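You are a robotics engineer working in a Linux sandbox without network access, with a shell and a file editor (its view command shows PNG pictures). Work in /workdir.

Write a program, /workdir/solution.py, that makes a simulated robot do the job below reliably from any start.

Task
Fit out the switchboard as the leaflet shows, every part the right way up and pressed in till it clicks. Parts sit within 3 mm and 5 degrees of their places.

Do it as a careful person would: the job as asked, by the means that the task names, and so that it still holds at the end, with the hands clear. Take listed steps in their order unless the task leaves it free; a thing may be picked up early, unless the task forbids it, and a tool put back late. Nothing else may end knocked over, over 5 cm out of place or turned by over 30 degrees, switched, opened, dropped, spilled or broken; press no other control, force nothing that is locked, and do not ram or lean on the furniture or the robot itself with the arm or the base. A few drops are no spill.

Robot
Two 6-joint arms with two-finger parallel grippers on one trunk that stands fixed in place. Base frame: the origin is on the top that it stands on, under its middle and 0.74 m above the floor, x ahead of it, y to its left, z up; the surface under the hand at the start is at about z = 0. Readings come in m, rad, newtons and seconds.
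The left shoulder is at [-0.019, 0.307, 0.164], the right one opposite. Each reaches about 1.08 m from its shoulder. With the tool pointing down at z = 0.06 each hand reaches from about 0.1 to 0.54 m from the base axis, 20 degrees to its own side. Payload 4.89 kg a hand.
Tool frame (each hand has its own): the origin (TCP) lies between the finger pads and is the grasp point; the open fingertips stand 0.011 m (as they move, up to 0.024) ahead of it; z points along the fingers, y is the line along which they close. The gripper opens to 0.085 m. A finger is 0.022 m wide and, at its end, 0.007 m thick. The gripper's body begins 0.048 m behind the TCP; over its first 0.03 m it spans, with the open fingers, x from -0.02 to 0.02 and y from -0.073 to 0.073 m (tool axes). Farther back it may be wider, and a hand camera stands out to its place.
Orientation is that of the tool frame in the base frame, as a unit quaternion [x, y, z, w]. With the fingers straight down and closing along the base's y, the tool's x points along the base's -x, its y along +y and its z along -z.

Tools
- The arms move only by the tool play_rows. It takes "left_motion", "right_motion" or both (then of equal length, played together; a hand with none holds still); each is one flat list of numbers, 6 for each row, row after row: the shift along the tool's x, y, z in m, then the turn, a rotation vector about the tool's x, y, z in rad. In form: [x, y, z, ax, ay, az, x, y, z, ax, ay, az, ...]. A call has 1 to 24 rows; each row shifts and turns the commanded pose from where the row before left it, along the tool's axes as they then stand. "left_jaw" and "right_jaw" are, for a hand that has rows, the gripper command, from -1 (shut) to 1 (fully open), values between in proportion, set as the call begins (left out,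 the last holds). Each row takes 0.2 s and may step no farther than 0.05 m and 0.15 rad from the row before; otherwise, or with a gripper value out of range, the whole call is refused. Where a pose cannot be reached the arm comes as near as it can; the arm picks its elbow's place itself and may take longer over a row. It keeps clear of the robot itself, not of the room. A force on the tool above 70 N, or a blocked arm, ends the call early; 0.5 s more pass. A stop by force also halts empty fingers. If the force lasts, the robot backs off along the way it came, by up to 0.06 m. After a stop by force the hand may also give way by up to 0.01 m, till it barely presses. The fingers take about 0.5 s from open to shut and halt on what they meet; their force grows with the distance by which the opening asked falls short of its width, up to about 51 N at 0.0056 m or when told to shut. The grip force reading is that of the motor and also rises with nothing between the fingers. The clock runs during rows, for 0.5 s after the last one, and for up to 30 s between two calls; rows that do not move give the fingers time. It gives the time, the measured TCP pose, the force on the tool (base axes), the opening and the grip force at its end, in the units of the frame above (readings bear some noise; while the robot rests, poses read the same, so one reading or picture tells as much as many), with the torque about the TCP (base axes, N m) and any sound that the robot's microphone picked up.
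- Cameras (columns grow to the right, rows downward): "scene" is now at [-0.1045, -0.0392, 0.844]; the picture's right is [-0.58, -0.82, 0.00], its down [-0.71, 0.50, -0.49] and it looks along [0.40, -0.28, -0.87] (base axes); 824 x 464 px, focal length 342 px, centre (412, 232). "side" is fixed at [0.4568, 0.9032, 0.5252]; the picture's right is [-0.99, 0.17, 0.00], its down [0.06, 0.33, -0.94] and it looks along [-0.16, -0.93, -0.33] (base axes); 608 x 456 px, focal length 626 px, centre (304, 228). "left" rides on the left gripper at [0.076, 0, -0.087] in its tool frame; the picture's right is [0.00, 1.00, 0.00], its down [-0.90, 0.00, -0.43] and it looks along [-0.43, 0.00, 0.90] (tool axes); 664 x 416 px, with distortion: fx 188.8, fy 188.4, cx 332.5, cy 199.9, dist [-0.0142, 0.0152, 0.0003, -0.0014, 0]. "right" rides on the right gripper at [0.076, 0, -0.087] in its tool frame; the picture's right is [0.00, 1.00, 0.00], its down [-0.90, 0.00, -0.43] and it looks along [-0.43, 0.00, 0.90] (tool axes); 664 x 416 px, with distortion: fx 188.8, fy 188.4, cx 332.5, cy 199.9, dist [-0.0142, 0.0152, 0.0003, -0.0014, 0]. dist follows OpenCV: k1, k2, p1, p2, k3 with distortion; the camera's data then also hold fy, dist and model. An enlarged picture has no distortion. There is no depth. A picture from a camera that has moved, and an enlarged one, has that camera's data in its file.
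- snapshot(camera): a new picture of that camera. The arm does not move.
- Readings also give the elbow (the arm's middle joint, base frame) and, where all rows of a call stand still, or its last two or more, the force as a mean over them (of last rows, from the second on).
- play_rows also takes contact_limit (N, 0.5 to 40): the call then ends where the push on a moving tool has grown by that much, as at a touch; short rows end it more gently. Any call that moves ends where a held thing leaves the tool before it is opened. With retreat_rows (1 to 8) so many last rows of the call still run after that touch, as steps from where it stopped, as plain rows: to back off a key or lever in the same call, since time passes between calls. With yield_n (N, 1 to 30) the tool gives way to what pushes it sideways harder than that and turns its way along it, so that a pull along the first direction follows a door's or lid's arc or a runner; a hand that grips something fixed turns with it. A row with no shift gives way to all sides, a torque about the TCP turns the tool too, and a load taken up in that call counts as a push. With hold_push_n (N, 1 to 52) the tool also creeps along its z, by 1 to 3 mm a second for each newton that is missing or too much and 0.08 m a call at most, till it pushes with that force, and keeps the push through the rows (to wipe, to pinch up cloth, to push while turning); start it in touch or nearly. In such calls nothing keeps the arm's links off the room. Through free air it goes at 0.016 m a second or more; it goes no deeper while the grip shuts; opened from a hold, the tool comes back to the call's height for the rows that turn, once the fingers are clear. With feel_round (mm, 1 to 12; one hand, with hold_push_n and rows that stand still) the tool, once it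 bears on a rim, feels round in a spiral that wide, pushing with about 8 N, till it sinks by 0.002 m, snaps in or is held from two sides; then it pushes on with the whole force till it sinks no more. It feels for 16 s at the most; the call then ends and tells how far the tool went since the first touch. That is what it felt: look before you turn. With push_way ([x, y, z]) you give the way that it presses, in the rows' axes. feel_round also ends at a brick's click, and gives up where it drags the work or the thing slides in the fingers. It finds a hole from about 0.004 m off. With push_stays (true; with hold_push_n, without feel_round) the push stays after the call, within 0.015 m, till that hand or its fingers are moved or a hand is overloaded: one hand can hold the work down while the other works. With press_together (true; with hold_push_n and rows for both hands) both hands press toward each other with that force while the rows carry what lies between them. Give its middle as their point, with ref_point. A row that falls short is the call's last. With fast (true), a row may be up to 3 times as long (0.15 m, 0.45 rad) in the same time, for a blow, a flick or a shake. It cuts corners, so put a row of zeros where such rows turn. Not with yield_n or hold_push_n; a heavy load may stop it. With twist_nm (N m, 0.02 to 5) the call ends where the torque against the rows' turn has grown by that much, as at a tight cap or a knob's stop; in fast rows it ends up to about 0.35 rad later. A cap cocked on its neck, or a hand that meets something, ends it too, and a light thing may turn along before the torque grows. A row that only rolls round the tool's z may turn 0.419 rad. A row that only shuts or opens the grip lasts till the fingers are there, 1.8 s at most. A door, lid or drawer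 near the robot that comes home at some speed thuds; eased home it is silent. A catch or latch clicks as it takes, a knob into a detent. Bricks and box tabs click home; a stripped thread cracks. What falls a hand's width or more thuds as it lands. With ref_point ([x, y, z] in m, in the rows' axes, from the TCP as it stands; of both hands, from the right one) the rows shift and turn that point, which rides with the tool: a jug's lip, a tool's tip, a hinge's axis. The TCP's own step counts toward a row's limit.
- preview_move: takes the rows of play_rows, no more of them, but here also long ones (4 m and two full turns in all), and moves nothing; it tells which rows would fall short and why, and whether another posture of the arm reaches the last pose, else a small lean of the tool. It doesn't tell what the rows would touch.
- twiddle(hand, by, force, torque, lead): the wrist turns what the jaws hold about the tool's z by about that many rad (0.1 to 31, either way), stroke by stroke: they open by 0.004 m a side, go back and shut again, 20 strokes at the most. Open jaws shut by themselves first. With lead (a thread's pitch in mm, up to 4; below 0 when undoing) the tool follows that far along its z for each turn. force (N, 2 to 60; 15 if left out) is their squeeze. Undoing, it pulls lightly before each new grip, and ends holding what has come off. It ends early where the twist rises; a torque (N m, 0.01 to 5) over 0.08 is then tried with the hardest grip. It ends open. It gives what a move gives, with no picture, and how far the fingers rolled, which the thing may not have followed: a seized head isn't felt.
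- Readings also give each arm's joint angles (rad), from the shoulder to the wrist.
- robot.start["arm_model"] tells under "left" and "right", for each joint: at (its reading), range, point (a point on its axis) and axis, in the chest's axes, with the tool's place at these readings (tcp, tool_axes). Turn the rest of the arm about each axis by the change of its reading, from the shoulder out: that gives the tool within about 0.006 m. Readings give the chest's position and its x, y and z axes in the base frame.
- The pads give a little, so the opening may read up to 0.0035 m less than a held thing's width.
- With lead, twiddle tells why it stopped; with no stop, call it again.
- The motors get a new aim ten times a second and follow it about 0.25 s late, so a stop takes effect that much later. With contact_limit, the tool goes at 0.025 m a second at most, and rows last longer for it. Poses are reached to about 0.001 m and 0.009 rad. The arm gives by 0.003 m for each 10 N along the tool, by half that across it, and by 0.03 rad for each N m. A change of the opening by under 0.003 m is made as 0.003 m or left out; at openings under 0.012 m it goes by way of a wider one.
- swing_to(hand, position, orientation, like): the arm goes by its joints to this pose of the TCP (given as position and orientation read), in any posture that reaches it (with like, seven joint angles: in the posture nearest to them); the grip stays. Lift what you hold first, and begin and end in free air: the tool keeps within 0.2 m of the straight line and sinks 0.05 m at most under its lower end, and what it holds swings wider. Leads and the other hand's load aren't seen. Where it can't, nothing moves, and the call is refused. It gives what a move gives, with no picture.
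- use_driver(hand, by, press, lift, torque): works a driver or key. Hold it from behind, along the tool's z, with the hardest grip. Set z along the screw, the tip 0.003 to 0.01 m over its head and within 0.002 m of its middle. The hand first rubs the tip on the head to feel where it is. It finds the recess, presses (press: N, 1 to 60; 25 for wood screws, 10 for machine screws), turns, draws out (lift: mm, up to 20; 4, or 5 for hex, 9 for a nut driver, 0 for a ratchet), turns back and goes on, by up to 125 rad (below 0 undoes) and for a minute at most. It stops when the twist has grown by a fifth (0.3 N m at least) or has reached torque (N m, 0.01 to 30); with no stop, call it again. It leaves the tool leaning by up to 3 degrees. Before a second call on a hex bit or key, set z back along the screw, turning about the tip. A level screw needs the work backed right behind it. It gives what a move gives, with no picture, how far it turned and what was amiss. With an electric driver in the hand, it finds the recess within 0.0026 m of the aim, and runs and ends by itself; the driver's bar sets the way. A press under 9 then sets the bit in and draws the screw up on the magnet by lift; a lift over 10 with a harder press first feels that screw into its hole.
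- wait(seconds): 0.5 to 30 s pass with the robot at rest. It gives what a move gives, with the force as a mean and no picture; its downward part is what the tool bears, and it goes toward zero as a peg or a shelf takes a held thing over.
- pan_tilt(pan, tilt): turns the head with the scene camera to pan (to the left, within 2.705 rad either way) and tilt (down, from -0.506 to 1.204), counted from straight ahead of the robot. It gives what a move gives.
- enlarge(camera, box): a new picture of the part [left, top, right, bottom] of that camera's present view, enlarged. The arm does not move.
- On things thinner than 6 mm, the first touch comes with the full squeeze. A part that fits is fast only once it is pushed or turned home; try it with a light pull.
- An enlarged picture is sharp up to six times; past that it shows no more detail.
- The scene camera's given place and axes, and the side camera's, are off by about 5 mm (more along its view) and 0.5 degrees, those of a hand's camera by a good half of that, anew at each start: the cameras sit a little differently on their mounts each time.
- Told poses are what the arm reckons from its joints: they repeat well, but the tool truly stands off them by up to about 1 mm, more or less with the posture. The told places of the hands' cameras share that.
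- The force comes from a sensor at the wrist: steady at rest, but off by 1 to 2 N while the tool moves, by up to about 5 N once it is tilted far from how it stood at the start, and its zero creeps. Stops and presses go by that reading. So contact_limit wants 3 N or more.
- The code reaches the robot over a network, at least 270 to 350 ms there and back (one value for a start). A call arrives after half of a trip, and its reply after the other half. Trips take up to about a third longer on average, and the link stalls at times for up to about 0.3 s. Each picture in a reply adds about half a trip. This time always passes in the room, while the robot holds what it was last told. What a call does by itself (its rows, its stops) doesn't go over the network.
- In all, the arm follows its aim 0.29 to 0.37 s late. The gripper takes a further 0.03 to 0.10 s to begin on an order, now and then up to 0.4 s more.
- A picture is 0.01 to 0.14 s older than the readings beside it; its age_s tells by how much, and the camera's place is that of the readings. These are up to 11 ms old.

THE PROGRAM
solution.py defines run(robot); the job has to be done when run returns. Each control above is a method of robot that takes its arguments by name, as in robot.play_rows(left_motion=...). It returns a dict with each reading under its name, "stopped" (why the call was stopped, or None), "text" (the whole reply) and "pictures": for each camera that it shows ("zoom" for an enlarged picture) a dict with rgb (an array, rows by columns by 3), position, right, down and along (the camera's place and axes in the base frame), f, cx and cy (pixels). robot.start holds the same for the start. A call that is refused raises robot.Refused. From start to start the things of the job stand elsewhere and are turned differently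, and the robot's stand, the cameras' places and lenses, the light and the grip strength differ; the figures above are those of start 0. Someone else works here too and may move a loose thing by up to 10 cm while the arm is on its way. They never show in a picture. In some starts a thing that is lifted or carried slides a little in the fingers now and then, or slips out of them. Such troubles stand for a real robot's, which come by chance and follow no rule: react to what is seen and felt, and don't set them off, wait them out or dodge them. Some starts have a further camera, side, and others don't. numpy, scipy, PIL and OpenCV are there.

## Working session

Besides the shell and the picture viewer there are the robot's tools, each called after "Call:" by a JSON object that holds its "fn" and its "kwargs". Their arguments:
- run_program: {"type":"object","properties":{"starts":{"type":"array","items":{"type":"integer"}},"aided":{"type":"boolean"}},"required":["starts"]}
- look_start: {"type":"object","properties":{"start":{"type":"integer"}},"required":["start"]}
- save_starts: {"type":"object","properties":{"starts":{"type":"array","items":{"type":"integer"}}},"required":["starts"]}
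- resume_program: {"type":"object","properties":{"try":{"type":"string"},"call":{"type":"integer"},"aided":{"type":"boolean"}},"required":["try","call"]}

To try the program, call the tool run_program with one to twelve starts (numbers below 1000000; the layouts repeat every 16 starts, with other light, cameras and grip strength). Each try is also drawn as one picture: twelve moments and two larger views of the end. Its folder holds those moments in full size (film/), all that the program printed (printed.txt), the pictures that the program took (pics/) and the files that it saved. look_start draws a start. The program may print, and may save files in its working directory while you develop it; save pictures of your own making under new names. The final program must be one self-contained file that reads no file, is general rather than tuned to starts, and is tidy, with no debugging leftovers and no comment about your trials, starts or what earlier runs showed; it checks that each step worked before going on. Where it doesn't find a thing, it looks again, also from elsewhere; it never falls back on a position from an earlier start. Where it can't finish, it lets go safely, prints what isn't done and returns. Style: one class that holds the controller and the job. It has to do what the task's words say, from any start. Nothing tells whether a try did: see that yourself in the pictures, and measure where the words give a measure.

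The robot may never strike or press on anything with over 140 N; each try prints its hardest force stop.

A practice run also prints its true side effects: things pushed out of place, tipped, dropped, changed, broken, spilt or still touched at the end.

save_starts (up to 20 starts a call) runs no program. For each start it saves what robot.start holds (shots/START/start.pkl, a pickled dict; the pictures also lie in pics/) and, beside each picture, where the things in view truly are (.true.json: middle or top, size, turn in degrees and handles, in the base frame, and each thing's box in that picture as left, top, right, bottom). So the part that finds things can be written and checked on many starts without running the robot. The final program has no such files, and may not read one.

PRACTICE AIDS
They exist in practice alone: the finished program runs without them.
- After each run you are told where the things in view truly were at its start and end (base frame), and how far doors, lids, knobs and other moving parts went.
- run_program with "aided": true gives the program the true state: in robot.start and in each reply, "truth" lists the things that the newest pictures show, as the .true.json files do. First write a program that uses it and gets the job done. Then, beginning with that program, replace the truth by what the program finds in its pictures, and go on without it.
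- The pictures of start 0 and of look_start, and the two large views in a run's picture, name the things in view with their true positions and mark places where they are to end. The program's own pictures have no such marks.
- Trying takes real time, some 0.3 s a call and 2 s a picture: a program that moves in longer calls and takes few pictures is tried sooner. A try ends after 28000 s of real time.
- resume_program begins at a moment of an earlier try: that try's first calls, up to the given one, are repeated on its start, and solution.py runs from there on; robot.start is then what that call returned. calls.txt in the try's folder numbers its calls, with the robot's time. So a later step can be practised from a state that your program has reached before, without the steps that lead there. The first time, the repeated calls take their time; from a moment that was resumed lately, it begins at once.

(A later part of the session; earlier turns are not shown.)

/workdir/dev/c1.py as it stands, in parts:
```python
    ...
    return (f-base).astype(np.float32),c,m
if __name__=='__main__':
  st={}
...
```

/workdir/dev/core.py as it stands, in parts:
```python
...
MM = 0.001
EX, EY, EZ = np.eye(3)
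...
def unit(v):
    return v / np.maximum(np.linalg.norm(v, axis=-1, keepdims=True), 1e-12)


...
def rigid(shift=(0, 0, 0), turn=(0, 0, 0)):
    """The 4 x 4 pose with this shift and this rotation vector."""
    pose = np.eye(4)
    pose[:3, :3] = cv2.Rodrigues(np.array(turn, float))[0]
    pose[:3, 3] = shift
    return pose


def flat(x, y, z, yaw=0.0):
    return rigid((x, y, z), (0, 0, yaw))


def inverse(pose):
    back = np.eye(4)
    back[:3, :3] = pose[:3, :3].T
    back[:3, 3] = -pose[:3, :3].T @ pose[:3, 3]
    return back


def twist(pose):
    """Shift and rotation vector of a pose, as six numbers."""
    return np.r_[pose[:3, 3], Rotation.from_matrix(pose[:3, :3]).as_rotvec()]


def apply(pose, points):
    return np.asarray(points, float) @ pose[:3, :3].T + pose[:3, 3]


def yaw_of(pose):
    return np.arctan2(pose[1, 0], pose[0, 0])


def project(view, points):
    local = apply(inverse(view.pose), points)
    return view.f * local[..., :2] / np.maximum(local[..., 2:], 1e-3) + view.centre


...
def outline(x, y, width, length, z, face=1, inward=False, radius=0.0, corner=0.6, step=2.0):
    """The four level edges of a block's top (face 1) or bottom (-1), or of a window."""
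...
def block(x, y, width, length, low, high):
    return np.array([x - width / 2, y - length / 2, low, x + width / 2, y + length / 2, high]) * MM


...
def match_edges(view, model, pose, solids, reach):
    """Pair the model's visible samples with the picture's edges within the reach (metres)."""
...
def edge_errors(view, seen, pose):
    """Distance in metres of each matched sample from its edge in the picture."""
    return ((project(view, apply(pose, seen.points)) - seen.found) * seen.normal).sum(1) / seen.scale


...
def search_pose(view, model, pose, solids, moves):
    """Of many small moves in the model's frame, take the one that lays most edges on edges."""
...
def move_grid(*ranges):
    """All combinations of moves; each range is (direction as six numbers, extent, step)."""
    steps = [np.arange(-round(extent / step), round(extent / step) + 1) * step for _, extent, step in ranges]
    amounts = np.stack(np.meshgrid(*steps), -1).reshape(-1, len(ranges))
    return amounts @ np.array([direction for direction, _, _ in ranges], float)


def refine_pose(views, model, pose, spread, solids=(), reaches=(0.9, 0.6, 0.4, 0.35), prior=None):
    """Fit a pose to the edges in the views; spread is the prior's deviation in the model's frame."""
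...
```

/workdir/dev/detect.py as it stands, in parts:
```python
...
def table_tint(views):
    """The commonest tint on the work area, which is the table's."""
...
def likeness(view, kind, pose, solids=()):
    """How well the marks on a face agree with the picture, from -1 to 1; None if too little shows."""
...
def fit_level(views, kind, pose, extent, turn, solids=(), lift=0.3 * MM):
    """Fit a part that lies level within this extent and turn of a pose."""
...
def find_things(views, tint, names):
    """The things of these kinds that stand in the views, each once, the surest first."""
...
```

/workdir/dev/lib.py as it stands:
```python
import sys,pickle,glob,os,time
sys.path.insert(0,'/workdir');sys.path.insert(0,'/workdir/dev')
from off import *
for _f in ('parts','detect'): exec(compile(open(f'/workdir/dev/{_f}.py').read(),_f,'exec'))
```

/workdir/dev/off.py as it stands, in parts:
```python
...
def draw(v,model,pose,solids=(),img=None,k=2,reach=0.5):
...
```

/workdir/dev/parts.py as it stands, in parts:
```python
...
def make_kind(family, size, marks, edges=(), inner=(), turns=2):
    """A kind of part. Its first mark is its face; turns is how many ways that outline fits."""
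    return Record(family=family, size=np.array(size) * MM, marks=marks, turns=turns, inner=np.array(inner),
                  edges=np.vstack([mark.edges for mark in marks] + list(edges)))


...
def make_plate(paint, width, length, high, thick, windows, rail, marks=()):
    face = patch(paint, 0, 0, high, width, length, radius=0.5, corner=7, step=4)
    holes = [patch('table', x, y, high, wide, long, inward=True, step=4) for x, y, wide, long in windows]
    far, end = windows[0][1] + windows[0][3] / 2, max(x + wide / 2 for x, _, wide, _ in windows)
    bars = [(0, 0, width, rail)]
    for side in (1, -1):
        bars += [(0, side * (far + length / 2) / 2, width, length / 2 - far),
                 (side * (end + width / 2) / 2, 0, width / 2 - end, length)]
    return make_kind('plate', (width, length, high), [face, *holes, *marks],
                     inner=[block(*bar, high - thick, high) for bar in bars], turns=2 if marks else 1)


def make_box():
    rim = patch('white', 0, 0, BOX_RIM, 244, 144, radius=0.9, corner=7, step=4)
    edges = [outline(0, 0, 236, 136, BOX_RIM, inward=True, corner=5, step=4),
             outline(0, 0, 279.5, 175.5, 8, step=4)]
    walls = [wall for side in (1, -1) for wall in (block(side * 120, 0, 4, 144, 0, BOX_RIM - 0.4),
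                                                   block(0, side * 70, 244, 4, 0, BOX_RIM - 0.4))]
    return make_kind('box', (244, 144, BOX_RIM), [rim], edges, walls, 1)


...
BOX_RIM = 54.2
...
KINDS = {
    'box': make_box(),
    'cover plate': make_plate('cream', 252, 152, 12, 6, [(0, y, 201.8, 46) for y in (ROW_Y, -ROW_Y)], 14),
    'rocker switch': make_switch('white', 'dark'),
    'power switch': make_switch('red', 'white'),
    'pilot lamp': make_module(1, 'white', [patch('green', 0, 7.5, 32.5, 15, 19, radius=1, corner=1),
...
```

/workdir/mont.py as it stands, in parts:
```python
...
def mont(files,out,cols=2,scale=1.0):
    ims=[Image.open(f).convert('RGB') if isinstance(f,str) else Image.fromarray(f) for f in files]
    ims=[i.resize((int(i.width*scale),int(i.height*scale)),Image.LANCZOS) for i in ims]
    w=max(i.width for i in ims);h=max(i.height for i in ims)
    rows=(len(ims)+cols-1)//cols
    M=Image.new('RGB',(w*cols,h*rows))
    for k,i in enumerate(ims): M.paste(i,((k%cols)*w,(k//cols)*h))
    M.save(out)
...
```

```bash
cd /workdir; cat > dev/paths.py <<'E'


# ------------------------------------------------------- the arm and its hand

ARM_BASE = np.array([0.06, -0.42])
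CAMERA_TILT = np.radians(25.5)
TOLD_MOUNT = np.array([[0, -np.cos(CAMERA_TILT), -np.sin(CAMERA_TILT), 0.0765], [1, 0, 0, 0],
                       [0, -np.sin(CAMERA_TILT), np.cos(CAMERA_TILT), -0.0874], [0, 0, 0, 1]])
FULL_OPENING = 0.085
FINGER_WIDTH = 0.022
CLEAR_RADIUS = 0.27


def pointing_down(position, heading, lean=0.0):
    """A tool pose with its camera toward the heading; a positive lean raises the camera."""
    return flat(*position, heading) @ rigid(turn=(np.pi, 0, 0)) @ rigid(turn=(0, lean, 0))


def raised(pose, height):
    return rigid((0, 0, height)) @ pose


def tip_reach(opening):
    """How far ahead of the TCP the fingertips stand at this opening."""
    return 0.011 + 0.057 * (np.sqrt(1 - (opening / 0.114 - 0.103) ** 2) - 0.767)


def finger_boxes(opening):
    """The fingers and the gripper's body in the tool frame."""
    gap, tip = opening / 2, tip_reach(opening)
    boxes = [(-0.04, -0.045, -0.14, 0.04, 0.045, -0.048)]
    for side in (1, -1):
        for half, depth, front, back in ((0.011, 0.008, tip, tip - 0.014), (0.011, 0.014, tip - 0.014, -0.02),
                                         (0.02, 0.075 - gap, -0.02, -0.07)):
            near, far = sorted((side * gap, side * (gap + depth)))
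            boxes.append((-half, near, back, half, far, front))
    return np.array(boxes)


def straight(start, end, stride=0.045, swing=0.14):
    """Poses along a straight move, without its start."""
    shift, turn = end[:3, 3] - start[:3, 3], twist(inverse(start) @ end)[3:]
    count = int(np.ceil(max(np.linalg.norm(shift) / stride, np.linalg.norm(turn) / swing, 1)))
    return [rigid(shift * share) @ start @ rigid(turn=turn * share) for share in np.arange(1, count + 1) / count]


def bearing(points):
    return np.arctan2(points[..., 1] - ARM_BASE[1], points[..., 0] - ARM_BASE[0])


def attitude(pose):
    """A tool's lean, and its heading from its bearing, counted so that the last joint never wraps."""
    axis = np.cross(-EZ, pose[:3, 2])
    lean = unit(axis) * np.arctan2(np.linalg.norm(axis), -pose[2, 2])
    wrist = pose[:3, 3] - 0.242 * pose[:3, 2]
    shoulder = bearing(wrist) - np.arcsin(min(1, 0.134 / np.linalg.norm(wrist[:2] - ARM_BASE)))
    heading = shoulder + (yaw_of(rigid(turn=-lean) @ pose) - shoulder) % (2 * np.pi)
    return np.r_[lean, heading - bearing(pose[:3, 3])]


def detour(start, end):
    """Poses from one pose to another that keep away from the arm's own base, without the start."""
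    shares = np.linspace(0, 1, 200)[:, None]
    points = (1 - shares) * start[:3, 3] + shares * end[:3, 3]
    ring = ARM_BASE[0] + np.sqrt(np.maximum(CLEAR_RADIUS ** 2 - (points[:, 1] - ARM_BASE[1]) ** 2, 0))
    ramp = np.minimum(shares, 1 - shares)[:, 0] * np.linalg.norm(end[:2, 3] - start[:2, 3])
    points[:, 0] += np.clip(ring - points[:, 0], 0, 2 * ramp)
    angles = (1 - shares) * attitude(start) + shares * attitude(end)
    angles[:, 3] += bearing(points)
    steps = np.maximum(np.linalg.norm(np.diff(points, axis=0), axis=1) / 0.044,
                       np.linalg.norm(np.diff(angles, axis=0), axis=1) / 0.135)
    covered = np.r_[0, np.cumsum(steps + 1e-9)]
    marks = np.linspace(0, covered[-1], int(covered[-1]) + 2)[1:]
    states = np.array([np.interp(marks, covered, column) for column in np.c_[points, angles].T]).T
    return [rigid(state[:3], state[3:6]) @ pointing_down((0, 0, 0), state[6]) for state in states]


def route(start, end, height):
    """Poses that rise to a height, cross over and come down on the end pose."""
    up, over = (raised(pose, max(0, height - pose[2, 3])) for pose in (start, end))
    return ((straight(start, up) if up[2, 3] > start[2, 3] else []) + detour(up, over)
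            + (straight(over, end) if over[2, 3] > end[2, 3] else []))


def rows_between(poses):
    return [float(number) for before, after in zip(poses, poses[1:]) for number in twist(inverse(before) @ after)]


def make_grip(point, heading, lean, width):
    """A way to hold a part: the tool's pose in its frame, with the fingertips' middle at a point (mm)."""
    pose = pointing_down(np.array(point) * MM, np.radians(heading), np.radians(lean))
    return Record(pose=pose @ rigid((0, 0, -tip_reach(width * MM))), width=width * MM)


def box_corners(low, high):
    return np.stack(np.meshgrid(*zip(low, high)), -1).reshape(-1, 3)


def surroundings(kind, pose, margin):
    """The corners of a part's bounds, grown sideways by a margin."""
    half = kind.size[:2] / 2 + margin
    return apply(pose, box_corners((*-half, 0), (*half, kind.size[2])))


def solve_mount(views, box, mount):
    """Fit the hand camera's true place on the tool, and the box's pose, to views of the box."""
    kind = KINDS['box']
    spread = np.r_[[3 * MM] * 3, [0.008] * 3, 0.01, 0.02, 0.02, 0.5 * MM, 0.05, [0.35 * MM] * 3 * len(views)]
    focals = [view.f for view in views]

    def arrange(state):
        for view, focal, slack in zip(views, focals, state[11:].reshape(-1, 3)):
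            view.pose, view.f = rigid(slack) @ view.tool @ mount @ rigid(state[:3], state[3:6]), focal * (1 + state[6])
        return box @ flat(*state[7:11])

    def residuals(state):
        pose = arrange(state)
        return np.concatenate([state / spread] + [
            edge_errors(view, seen, pose) * seen.scale * np.sqrt(seen.weight) for view, seen in matches])

    state = np.zeros(len(spread))
    poses = [fit_level([view], kind, box, 8 * MM, 0.03, lift=3 * MM).pose for view in views]
    for reach in (1.2, 1.2, 0.8):
        matches = [(view, match_edges(view, kind, pose, (), reach * MM)) for view, pose in zip(views, poses)]
        state = least_squares(residuals, state, loss='cauchy', f_scale=0.7, x_scale=spread).x
        poses = [arrange(state)] * len(views)
    return mount @ rigid(state[:3], state[3:6]), poses[0], state
E
cat > dev/job.py <<'E'


# ------------------------------------------------------------------ the job

TRAVEL_HEIGHT = 0.14
SURVEY_LINE = (-0.88, -0.66, -0.44, -0.22, 0.0)
LEFT_PARK = (0.35, 0.38, 0.42)


class SwitchboardFitter:
    def __init__(self, robot):
        self.robot = robot
        self.state = robot.start
        self.aim = self.told_pose()
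        self.mount = TOLD_MOUNT
        self.lens = Record(f=188.8, cx=332.5, cy=199.9)
        self.tint = self.box = self.held = None
        self.things = []
        self.fitted = []

    def note(self, *words):
        pass

    def show(self, tag, view, *items):
        pass

    # ---- moving

    def told_pose(self, hand='right'):
        return rigid(self.state[hand + '_position'], Rotation.from_quat(self.state[hand + '_orientation']).as_rotvec())

    def play(self, poses, opening=None, **options):
        """Take the right hand through these poses; False if it was stopped or fell short."""
        if opening is not None:
            options['right_jaw'] = float(np.clip(2 * opening / FULL_OPENING - 1, -1, 1))
        for first in range(0, len(poses), 24):
            batch = poses[first:first + 24]
            self.state = self.robot.play_rows(right_motion=rows_between([self.aim, *batch]), **options)
            miss = twist(inverse(batch[-1]) @ self.told_pose())
            self.note('play', len(batch), options, 'miss', miss * 1e3, 'F', self.state['right_ft_force'], 'open', self.state['right_opening'], self.state['stopped'], self.state['text'].split('head pan')[-1].partition('\n')[2])
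            if self.state['stopped'] or np.linalg.norm(miss[:3]) > 2 * MM or np.linalg.norm(miss[3:]) > 0.02:
                self.aim = self.told_pose()
                return False
            self.aim = batch[-1]
        return True

    def move(self, target, opening=None, **options):
        return self.play(straight(self.aim, target), opening, **options)

    def travel(self, target, opening=None):
        return self.play(route(self.aim, target, TRAVEL_HEIGHT), opening)

    def set_jaws(self, opening):
        self.play([self.aim], opening)

    def park_left(self):
        start = self.told_pose('left')
        up = raised(start, LEFT_PARK[2] - start[2, 3])
        poses = [start, *straight(start, up), *straight(up, rigid(LEFT_PARK - up[:3, 3]) @ up)]
        for first in range(0, len(poses) - 1, 24):
            self.state = self.robot.play_rows(left_motion=rows_between(poses[first:first + 25]))

    def in_reach(self, *stops):
        """Whether the arm can travel to each of these poses in turn."""
        poses = [self.aim]
        for stop in stops:
            way = route(poses[-1], stop, TRAVEL_HEIGHT)
            poses += way[::-int(np.ceil(len(way) / (24 // len(stops))))][::-1]
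        text = self.robot.preview_move(right_motion=rows_between(poses))['text']
        self.note('preview', text[:150])
        return 'short' not in text

    # ---- looking

    def look(self, points=None, box=(166, 15, 498, 223)):
        """An enlarged picture from the hand camera that holds these points."""
        if points is not None:
            pixels = project(Record(pose=self.aim @ self.mount, f=self.lens.f, centre=(self.lens.cx, self.lens.cy)), points)
            low, high = np.maximum(pixels.min(0), (90, 0)), np.minimum(pixels.max(0), (574, 330))
            half = np.array([1.6, 1]) * max((high - low)[0] / 3.2, (high - low)[1] / 2, 40)
            middle = np.clip((low + high) / 2, half, (664, 416) - half)
            box = np.r_[middle - half, middle + half]
        picture = self.robot.enlarge(camera='right', box=[int(round(edge)) for edge in box])['pictures']['zoom']
        axes = Rotation.from_matrix(np.c_[picture['right'], picture['down'], picture['along']])
        tool = rigid(picture['position'], axes.as_rotvec()) @ inverse(TOLD_MOUNT)
        tool[:3, 3] = (tool[:3, 3] + self.state['right_position']) / 2
        self.aim = tool
        return Record(image=cv2.GaussianBlur(picture['rgb'].astype(np.float32), (0, 0), 0.8), f=picture['f'],
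                      centre=np.array([picture['cx'], picture['cy']]), tool=tool, pose=tool @ self.mount,
                      solids=[(tool, finger_boxes(self.state['right_opening']))])

    def sweep(self):
        views = []
        line = SURVEY_LINE if self.aim[1, 3] < ARM_BASE[1] else SURVEY_LINE[::-1]
        for y in line:
            self.travel(pointing_down((0.3, y, 0.3), np.pi / 2), FULL_OPENING)
            views.append(self.look())
        return views

    def set_up(self):
        self.park_left()
        self.move(raised(self.aim, max(0.34 - self.aim[2, 3], 0.01)))
        views = self.sweep()
        self.tint = table_tint(views)
        box = find_things(views, self.tint, ['box'])[0].pose
        box = box @ flat(0, 0, 0, np.pi * (box[0, 1] < 0))
        close = [view for view in views if abs(view.tool[1, 3] - box[1, 3]) < 0.2]
        for heading, lean, offset, height in ((270, 0, (0.04, 0.02), 0.2), (180, 25, (0.03, 0), 0.19), (90, 0, (0.04, -0.02), 0.17)):
            self.travel(pointing_down((*(box[:2, 3] + offset), height), np.radians(heading), np.radians(lean)))
            close.append(self.look(surroundings(KINDS['box'], box, 25 * MM)))
        self.mount, self.box, state = solve_mount(close, box, self.mount)
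        self.note('mount', state[:11] * 1e3, state[11:] * 1e3, 'box', twist(self.box) * 1e3)
        for view in close:
            self.show('box', view, (KINDS['box'], self.box))
        for view in views:
            view.pose = view.tool @ self.mount
        self.things = find_things(views, self.tint, list(KINDS))
        for thing in self.things:
            self.note('found', thing.name, thing.pose[:3, 3] * 1e3, round(np.degrees(yaw_of(thing.pose))), round(thing.merit, 2), np.array(thing.detail))

    # ---- handling

    def pick(self, thing, grip):
        kind = KINDS[thing.name]
        opening = grip.width + 12 * MM
        self.travel(raised(thing.pose @ grip.pose, 0.05), opening)
        view = self.look(surroundings(kind, thing.pose, 15 * MM))
        fit = fit_level([view], kind, thing.pose, 5 * MM, 0.08, lift=0.5 * MM)
        self.note('pick', thing.name, twist(inverse(thing.pose) @ fit.pose) * 1e3, fit.support, likeness(view, kind, fit.pose))
        self.show('pick', view, (kind, fit.pose))
        grasp = fit.pose @ grip.pose
        self.move(raised(grasp, 0.018))
        self.move(grasp, contact_limit=8)
        self.set_jaws(0)
        self.held = Record(name=thing.name, kind=kind, pose=inverse(grip.pose), grip=grip)
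        self.things.remove(thing)
        self.move(raised(self.aim, 0.05))
        self.refit_held(self.look(surroundings(kind, self.aim @ self.held.pose, 15 * MM)))

    def refit_held(self, view):
        """Measure how the part now lies between the pads, which let it shift and turn only in their plane."""
        held = self.held
        pivot = held.grip.pose @ rigid((0, 0, tip_reach(held.grip.width) - 4 * MM))
        axes = pivot[:3, :3]
        swing = np.r_[np.cross(pivot[:3, 3], axes[:, 1]), axes[:, 1]]
        pose = view.tool @ held.pose
        for share in (1, 0.25):
            moves = move_grid((np.r_[axes[:, 0], 0, 0, 0], 4 * MM * share, 0.5 * MM * share), (np.r_[axes[:, 2], 0, 0, 0], 4 * MM * share, 0.5 * MM * share),
                              (swing, 0.12 * share, 0.02 * share), (np.r_[axes[:, 1], 0, 0, 0], 0.5 * MM, 0.5 * MM))
            pose = search_pose(view, held.kind, pose, (), moves)
        closing = np.abs(axes[:, 1]) > 0.7
        fit = refine_pose([view], held.kind, pose, np.r_[np.where(closing, 0.5 * MM, 2 * MM), np.where(closing, 0.05, 0.008)])
        held.pose = inverse(view.tool) @ fit.pose
        self.note('held', twist(held.grip.pose @ held.pose) * 1e3, round(fit.support, 2), round(fit.count), likeness(view, held.kind, fit.pose))
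        self.show('held', view, (held.kind, fit.pose))
        return fit
E
cat > dev/devtools.py <<'E'


import pickle, time, os
np.set_printoptions(precision=2, suppress=True, linewidth=250)
def dump_state(s):
    return {k: v for k, v in vars(s).items() if k not in ('robot', 'state', 'log', 'count')}
class Dev(SwitchboardFitter):
    def __init__(s, robot):
        s.log = open('log.txt', 'w'); s.count = 0; s.calls = 0
        class Counted:
            Refused = robot.Refused; start = robot.start
            def __getattr__(_, name):
                def call(**kw):
                    s.calls += 1
                    r = getattr(robot, name)(**kw)
                    if 'truth' in r: s.truth = r['truth']
                    return r
                return call
        super().__init__(Counted())
    def note(s, *w):
        print(f"[{s.calls} {s.state['time']:.0f}]", *[round(x, 2) if isinstance(x, float) and abs(x) > 0.2 else x for x in w], file=s.log, flush=True)
    def show(s, tag, view, *items):
        s.count += 1
        raw = dict(vars(view)); raw['image'] = cv2.imencode('.png', np.clip(view.image, 0, 255).astype(np.uint8))[1]
        pickle.dump((raw, [(dict(vars(k)), p) for k, p in items]), open(f'v{s.calls:04d}_{s.count:03d}_{tag}.pkl', 'wb'))
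    def save(s, tag):
        pickle.dump(dump_state(s), open(f'state_{tag}.pkl', 'wb')); s.note('SAVED', tag)
    def load(s, path):
        vars(s).update(pickle.load(open(path, 'rb')))
E
cat > dev/build.sh <<'E'
#!/bin/bash
# usage: build.sh [tail file]  -> solution.py
cd /workdir/dev
if [ -z "$1" ]; then cat core.py parts.py detect.py paths.py job.py main.py; else cat core.py parts.py detect.py paths.py job.py devtools.py $1; fi > ../solution.py
python3 -m py_compile ../solution.py
E
chmod +x dev/build.sh
cat > dev/e1.py <<'E'
def run(robot):
    s = Dev(robot)
    s.set_up(); s.save('setup')
    frame = [t for t in s.things if t.name == 'grid frame'][0]
    s.pick(frame, make_grip((72, 0, 4), 180, 0, 21)); s.save('held')
    kind = KINDS['grid frame']
    hover = s.box @ flat(0, 0, (BOX_RIM + 12) * MM)
    s.travel(hover @ inverse(s.held.pose))
    for k in range(2):
        view = s.look(surroundings(kind, hover, 15 * MM)); fit = s.refit_held(view)
        s.note('frame vs box', twist(inverse(hover) @ fit.pose) * 1e3)
        if k == 0: s.move(raised(hover, -0.006) @ inverse(s.held.pose))
    s.save('hover')
    seat = s.box @ flat(0, 0, (BOX_RIM - 10) * MM)
    s.move(raised(seat, 0.012) @ inverse(s.held.pose))
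    s.move(raised(seat, -0.003) @ inverse(s.held.pose), contact_limit=6)
    s.note('at', twist(inverse(seat) @ s.aim @ s.held.pose) * 1e3, s.state['text'])
    s.refit_held(s.look(surroundings(kind, seat, 15 * MM)))
    s.save('touch')
E
dev/build.sh e1.py
```

```text
(no output)
```

Call:
{"fn": "run_program", "kwargs": {"starts": [2], "aided": true}}

```text
start 2: the program ran to its end; ended at 65 s after 32 calls; force stops 0; side effects: sb frame is still touched; picture: runs/010_start2/film.png
truly, at the start (base frame, m): grid frame middle [0.359, -0.117, 0.007], turned -82.0 degrees; pilot lamp module middle [0.089, -0.541, 0.016], turned -80.0 degrees; rocker switch module middle [0.2, -0.177, 0.017], turned -95.0 degrees; rocker switch module middle [0.15, -0.672, 0.017], turned -97.0 degrees; rocker switch module middle [0.225, -0.137, 0.017], turned -87.0 degrees; bell push module middle [0.142, -0.089, 0.017], turned -127.0 degrees; fan regulator module middle [0.165, 0.07, 0.02], turned -115.0 degrees; dimmer module middle [0.296, 0.058, 0.02], turned -104.0 degrees; power switch module middle [0.162, -0.745, 0.017], turned -63.0 degrees; socket module middle [0.172, -0.898, 0.015], turned -66.0 degrees; rocker switch module middle [0.212, -0.608, 0.017], turned -53.0 degrees; rocker switch module middle [0.208, -0.055, 0.017], turned -58.0 degrees; charging port module middle [0.137, -0.23, 0.015], turned -66.0 degrees; power switch module middle [0.214, -0.686, 0.017], turned -85.0 degrees; socket module middle [0.295, -0.876, 0.015], turned -105.0 degrees; cover plate middle [0.37, -0.667, 0.006], turned -82.0 degrees
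truly, at the end (base frame, m): grid frame middle [0.271, -0.4, 0.059], turned -90.0 degrees; pilot lamp module middle [0.089, -0.541, 0.016], turned -80.0 degrees; rocker switch module middle [0.2, -0.177, 0.017], turned -95.0 degrees; rocker switch module middle [0.15, -0.672, 0.017], turned -97.0 degrees; rocker switch module middle [0.225, -0.137, 0.017], turned -87.0 degrees; bell push module middle [0.142, -0.089, 0.017], turned -127.0 degrees; fan regulator module middle [0.165, 0.07, 0.02], turned -115.0 degrees; dimmer module middle [0.296, 0.058, 0.02], turned -104.0 degrees; power switch module middle [0.162, -0.745, 0.017], turned -63.0 degrees; socket module middle [0.172, -0.898, 0.015], turned -66.0 degrees; rocker switch module middle [0.212, -0.608, 0.017], turned -53.0 degrees; rocker switch module middle [0.208, -0.055, 0.017], turned -58.0 degrees; charging port module middle [0.137, -0.23, 0.015], turned -66.0 degrees; power switch module middle [0.214, -0.686, 0.017], turned -85.0 degrees; socket module middle [0.295, -0.876, 0.015], turned -105.0 degrees; cover plate middle [0.37, -0.667, 0.006], turned -82.0 degrees
```

```bash
cd /workdir; cat > dev/sv.py <<'E'
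# show saved views: sv.py rundir cols scale pattern...
from lib import *
def render(f,over=True):
    raw,items=pickle.load(open(f,'rb'));v=Record(**raw);v.raw=cv2.imdecode(v.image,1);v.image=v.raw.astype(np.float32)
    img=np.clip((v.raw/max(np.percentile(v.raw,99.5),80))**0.75*255,0,255).astype(np.uint8)
    items=[(Record(**k),p) for k,p in items]
    if over:
      for k,p in items: img=draw(v,k,p,[(q,o.inner) for o,q in items if o is not k],img=img,k=1)
    cv2.putText(img,os.path.basename(f)[:-4],(4,14),0,.5,(255,255,0))
    return img
def vload(f):
    raw,items=pickle.load(open(f,'rb'));v=Record(**raw);v.raw=cv2.imdecode(v.image,1);v.image=v.raw.astype(np.float32)
    return v,[(Record(**k),p) for k,p in items]
if __name__=='__main__':
    d=glob.glob(f'/workdir/runs/{sys.argv[1]}*')[0]
    fs=[f for p in sys.argv[4:] for f in sorted(glob.glob(f'{d}/v*{p}*.pkl'))]
    mont([render(f,not os.environ.get('RAW')) for f in fs],'/workdir/tmp/a.png',int(sys.argv[2]),float(sys.argv[3]));print(len(fs))
E
grep -v "^\[[0-9 ]*\] play .*None $" runs/010_start2/log.txt | cut -c1-260 | head -60; python3 dev/sv.py 010 3 0.85 00[35]_box pick held
```

```text
[18 34] mount [ 1.08 -0.74 -0.01 -8.84 -1.47  3.26 -0.89  2.52  1.    0.   -3.78] [ 0.03  0.03  0.12  0.19 -0.18  0.05 -0.02  0.01 -0.02 -3.37 -0.04 -0.94 -0.16  0.18 -0.07] box [  272.39  -399.43    -0.11     0.       0.   -1570.03]
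[18 34] found cover plate [ 370.18 -665.95   -0.17] -82 0.79 [0.71 1.   0.93]
[18 34] found grey socket [ 295.03 -874.87    0.03] -105 0.75 [0.69 0.94 0.93]
[18 34] found rocker switch [206.9  -54.89   0.02] -58 0.75 [0.82 0.89 0.87]
[18 34] found pilot lamp [  89.93 -540.32    0.  ] -81 0.72 [0.73 0.82 0.94]
[18 34] found white socket [ 173.06 -897.35    0.05] -66 0.72 [0.75 0.83 0.92]
[18 34] found power switch [ 162.69 -744.36   -0.  ] -62 0.71 [0.69 0.79 0.96]
[18 34] found bell push [142.01 -89.2    0.  ] -126 0.69 [0.73 0.82 0.89]
[18 34] found rocker switch [ 223.54 -136.79    0.04] -87 0.67 [0.77 0.8  0.86]
[18 34] found rocker switch [ 150.24 -671.42    0.02] -96 0.67 [0.77 0.71 0.9 ]
[18 34] found charging port [ 136.54 -229.49   -0.01] -66 0.66 [0.63 0.96 0.86]
[18 34] found power switch [ 214.16 -685.15   -0.03] -84 0.66 [0.7  0.7  0.94]
[18 34] found rocker switch [ 212.41 -607.78   -0.02] -53 0.64 [0.8  0.6  0.93]
[18 34] found rocker switch [ 198.42 -176.34   -0.02] -95 0.57 [0.78 0.51 0.91]
[18 34] found phone adaptor [ 386.45 -357.2    21.59] -90 0.55 [0.62 0.79 0.79]
[18 34] found box [ 272.33 -399.44   -0.01] -90 0.49 [0.71 0.7  0.7 ]
[18 34] found dimmer [294.72  58.12  -0.08] -104 0.49 [0.64 0.92 0.64]
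[18 34] found fan regulator [164.28  70.07  -0.03] -115 0.47 [0.74 0.68 0.66]
[18 34] found blue knob [370.56  52.77   0.  ] -90 0.46 [0.67 0.64 0.7 ]
[18 34] found orange knob [ 362.93 -842.39   -0.  ] -90 0.39 [0.65 0.48 0.7 ]
[18 34] found night light [ 389.35 -443.73   21.6 ] -91 0.34 [0.36 0.81 0.63]
[18 34] found grid frame [ 357.66 -116.96   -0.23] -82 0.29 [0.32 0.68 0.62]
[18 34] found box [ 537.73 -269.31   -0.  ] -72 0.16 [0.39 0.14 0.7 ]
[18 34] SAVED setup
[20 48] pick grid frame [ 0.02  0.51 -0.62 -0.   -0.   -0.89] 0.86 0.36
[25 55] held [-0.68  0.39  0.43  0.08  5.4  -1.81] 0.86 308 None
[25 55] SAVED held
[27 59] held [   2.1     0.64   -9.38    9.46 -108.72   -3.05] 0.55 300 None
[27 59] frame vs box [  1.37  -0.71  -9.46   6.82 -97.54  -5.12]
[29 61] held [   2.05    0.63   -9.16   14.78 -106.03   -3.05] 0.56 300 None
[29 61] frame vs box [ 0.85  0.82 -7.15 11.5  -7.92 -5.06]
[29 61] SAVED hover
[31 64] play 1 {'contact_limit': 6} miss [ 0.82 -0.24 -7.42 11.99  0.13  1.62] F [0.2, -0.7, -1.6] open 0.0207 stopped in row 1 (right hand): the force on the tool changed by as much as was asked; the commanded pose now lies on the row's line, as far along as 
[31 64] at [ -0.03  -0.47   4.48 -12.1    0.08  -0.34] time: 64.2
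left_position: [0.3505, 0.3799, 0.4199]
left_orientation: [0.0, 1.0, 0.0, 0.0]
left_ft_force: [0.4, -0.3, 0.0]
left_torque: [0.05, 0.06, 0.01]
left_opening: 0.0851
left_grasp_force: 0.0
left_joint angles: [-0.337, -0.515, 0.0, 1.754, 1.237, 1.571, -0.339]
left_elbow: [-0.1349, 0.344, 0.534]
right_position: [0.2724, -0.4729, 0.0782]
right_orientation: [0.705, 0.707, 0.028, -0.047]
right_ft_force: [0.2, -0.7, -1.6]
right_torque: [0.05, 0.03, 0.0]
right_opening: 0.0207
right_grasp_force: 56.5
right_joint angles: [-0.96, -0.668, 0.0, 2.684, 1.913, 1.531, 0.606]
right_elbow: [-0.085, -0.2, 0.498]
right joints allow a turn about the tool's z of: [2.443, -0.175]
chest position: [-0.0001, 0.0001, 0.1638]
chest axes: [[1.0, 0.0, 0.0], [0.0, 1.0, 0.0], [0.0, 0.0, 1.0]]
head pan, tilt: [-0.712, 1.101]
stopped in row 1 (right hand): the force on the tool changed by as much as was asked; the commanded pose now lies on the row's line, as far along as the tool got
[32 64] held [   2.01    0.18   -8.63    1.66 -107.68    0.42] 0.59 300 None
[32 64] SAVED touch
7
```

View /workdir/tmp/a.png

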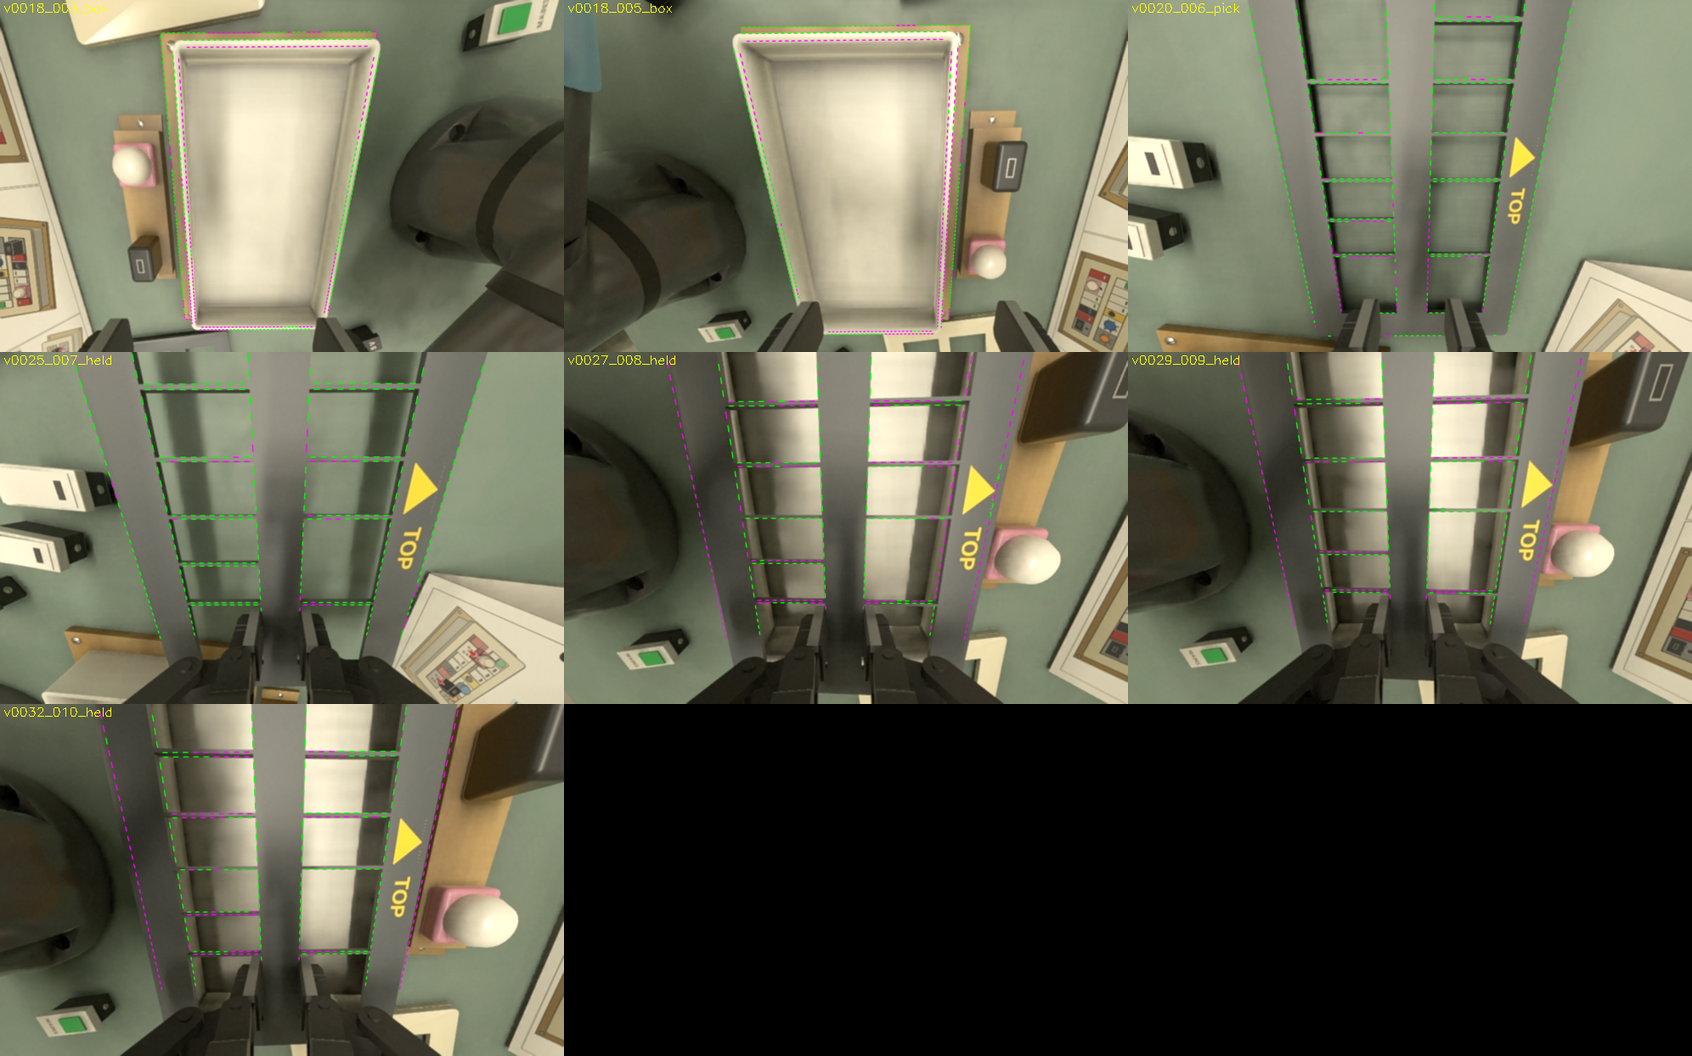

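```bash
cd /workdir; sed -i "s/for _f in ('parts','detect')/for _f in ('parts','detect','paths')/" dev/lib.py; cat > dev/t3.py <<'E'
from sv import *
D='runs/010_start2/'
M2=np.load('tmp/M2.npy');print('M2',twist(inverse(TOLD_MOUNT)@M2)*1e3)
a=[render(glob.glob(D+'v*004_box.pkl')[0])]
for p in ('007_held','008_held','010_held'):
    v,it=vload(glob.glob(D+'v*'+p+'.pkl')[0]);print(v.f,v.centre)
    a.append(np.clip((v.raw/255.)**.6*255,0,255).astype(np.uint8))
mont(a,'tmp/a.png',2,1.25)
E
python3 dev/t3.py
```

```text
M2 [ 0.86 -0.27 -0.37 -6.85 -2.19  5.37]
259.0 [331.  274.2]
259.0 [331.  274.2]
257.3 [330.9 272.4]
```

View /workdir/tmp/a.png

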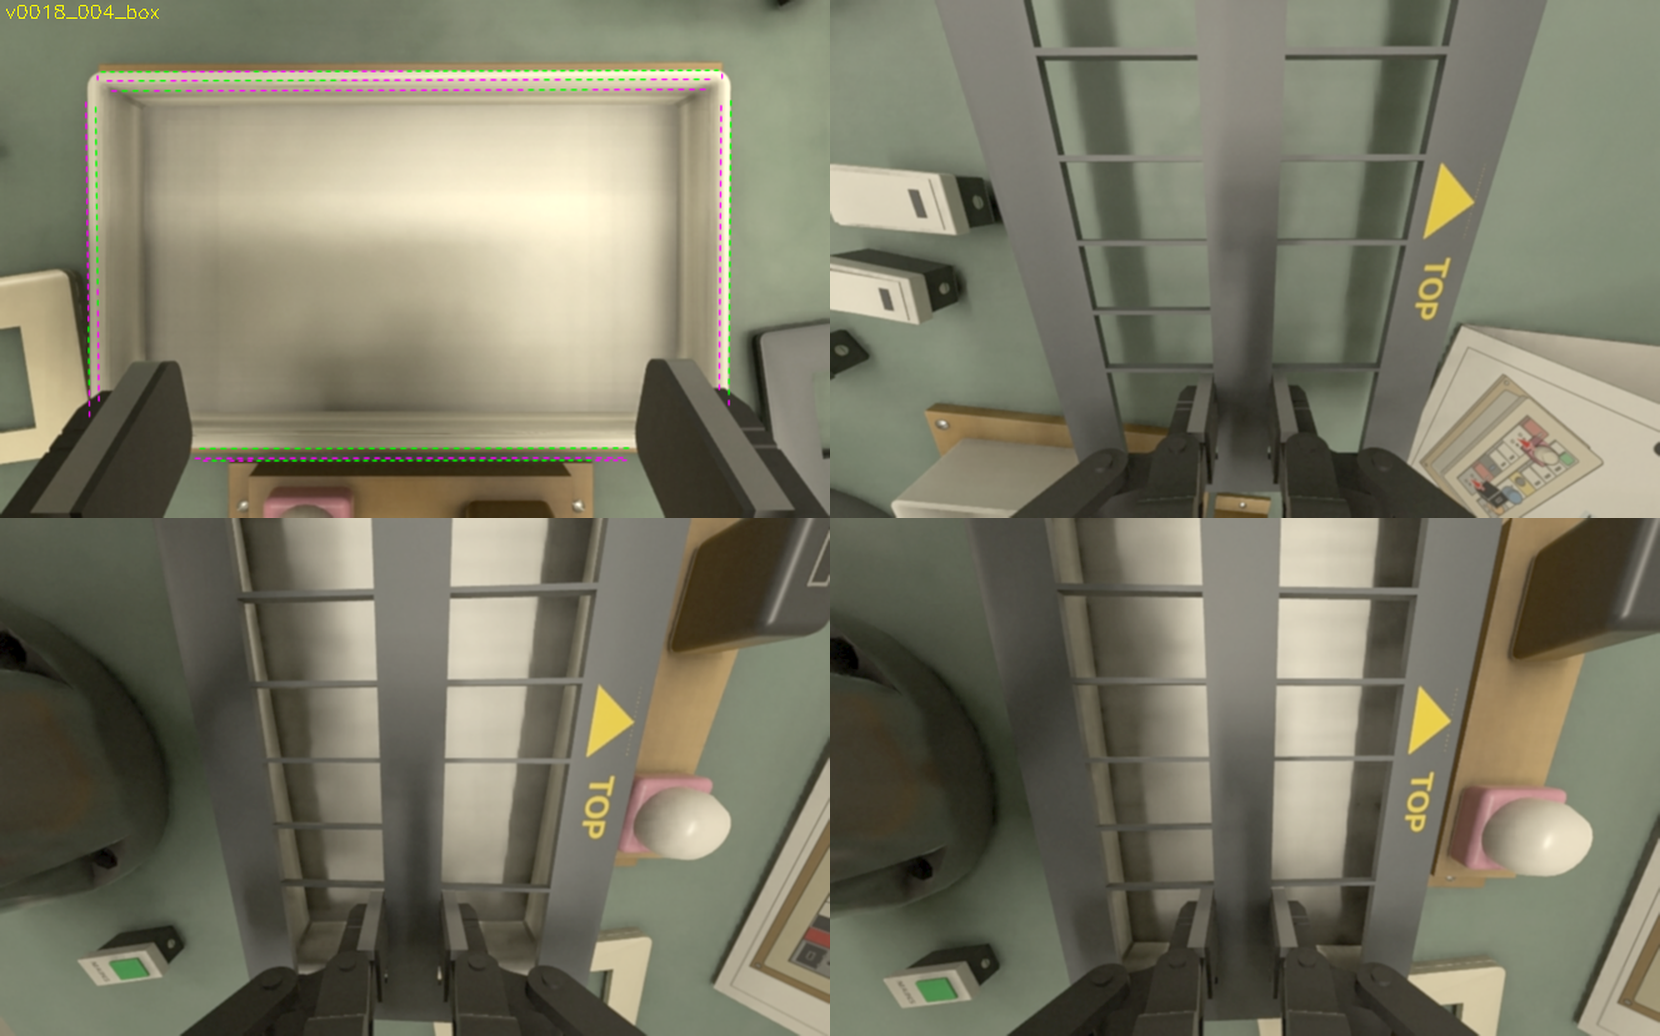

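```bash
cd /workdir; python3 - <<'E'
s=open('dev/parts.py').read()
s=s.replace("""    edges = [outline(0, 0, 236, 136, BOX_RIM, inward=True, corner=5, step=4),
             outline(0, 0, 279.5, 175.5, 8, step=4)]
""","""    edges = [outline(0, 0, 244, 144, 8, -1, corner=7, step=4)]
""")
s=s.replace("""    return make_kind('plate', (width, length, high), [face, *holes, *marks],
                     inner=[block(*bar, high - thick, high) for bar in bars], turns=2 if marks else 1)""","""    lower = [outline(x, y, wide, long, high - thick, -1, inward=True, step=4) for x, y, wide, long in windows]
    return make_kind('plate', (width, length, high), [face, *holes, *marks], lower,
                     [block(*bar, high - thick, high) for bar in bars], 2 if marks else 1)""")
open('dev/parts.py','w').write(s)
E
cat > dev/t3.py <<'E'
from sv import *
D='runs/010_start2/'
V=[vload(f)[0] for f in sorted(glob.glob(D+'v*_box.pkl'))]
for v in V: v.pose=v.tool@TOLD_MOUNT
M,box,st=solve_mount(V,flat(0.270,-0.398,0,-np.pi/2),TOLD_MOUNT);print(st[:11]*1e3,st[11:]*1e3,twist(box)*1e3)
a=[];k=KINDS['grid frame']
for p in ('006_pick','007_held','008_held','009_held','010_held'):
    v,it=vload(glob.glob(D+'v*'+p+'.pkl')[0]);T=it[0][1];v.pose=v.tool@M
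    for i in range(2):
        r=refine_pose([v],k,T,[2e-3,1e-3,2e-3,.01,.05,.01],reaches=(2.5,1.8,1.2,.9,.6,.45,.4));T=r.pose
    print(p,twist(make_grip((72,0,4),180,0,21).pose@inverse(v.tool)@T)*1e3,r.support)
    a.append(draw(v,k,T,k=1))
mont([a[1],a[2],a[4]],'tmp/a.png',3,1)
E
python3 dev/t3.py; grep "play" runs/010_start2/log.txt | tail -9 | cut -c1-150; grep -n "hardest\|slid\|slip" runs/010_start2/calls.txt runs/010_start2/printed.txt | head
```

```text
[ 0.38 -0.44 -0.99 -7.54  0.63  3.91  5.88  1.49  2.53  0.05  0.81] [-0.07 -0.    0.    0.06  0.09 -0.04 -0.16  0.03 -0.14  0.48 -0.18  0.15  0.02  0.01  0.01] [  272.53  -399.49     0.05     0.       0.   -1569.99]
006_pick [ -0.58  -0.58 -49.51  -3.59   0.03  -1.36] 0.796119838139902
007_held [-1.   -0.06  1.49  2.23  6.64 -1.37] 0.8844629890697809
008_held [   1.59    0.75   -6.4    55.84 -105.4    -0.25] 0.8469965647456784
009_held [   1.56    0.69   -6.32   54.95 -105.1    -0.16] 0.8481656643538619
010_held [   1.69   -0.31   -7.49   -9.04 -104.91    1.37] 0.55874201662783
[19 48] play 8 {'right_jaw': -0.22352941176470587} miss [-0.08  0.86  0.06 -2.82 -0.2  -0.98] F [0.7, 0.3, -0.9] open 0.0333 None 
[21 50] play 1 {} miss [-0.08 -0.19 -0.06  3.42 -8.26 -1.86] F [1.0, 0.2, -0.1] open 0.0333 None 
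[22 52] play 1 {'contact_limit': 8} miss [-0.25 -0.42  0.24  3.22 -5.44  0.96] F [0.7, -0.3, 0.3] open 0.0333 None 
[23 53] play 1 {'right_jaw': -1.0} miss [-0.25 -0.42  0.04  4.73 -6.75 -1.86] F [0.7, -0.7, 0.2] open 0.0207 None 
[24 55] play 2 {} miss [ 0.1  -0.07 -0.06  3.42 -8.27 -0.55] F [-0.1, -0.7, -1.1] open 0.0207 None 
[26 59] play 12 {} miss [ 1.26 -0.98  0.84  2.74 16.72  5.4 ] F [0.4, -0.8, 0.7] open 0.0213 None 
[28 61] play 1 {} miss [ -0.39   0.36   0.62  -5.52 -11.12   4.99] F [-0.2, 0.1, 0.1] open 0.0213 None 
[30 62] play 1 {} miss [ 0.46 -0.34 -0.31  3.67  0.09 -1.66] F [0.3, 0.0, -0.4] open 0.0213 None 
[31 64] play 1 {'contact_limit': 6} miss [ 0.82 -0.24 -7.42 11.99  0.13  1.62] F [0.2, -0.7, -1.6] open 0.0207 stopped in row 1 (right hand): the forc
```

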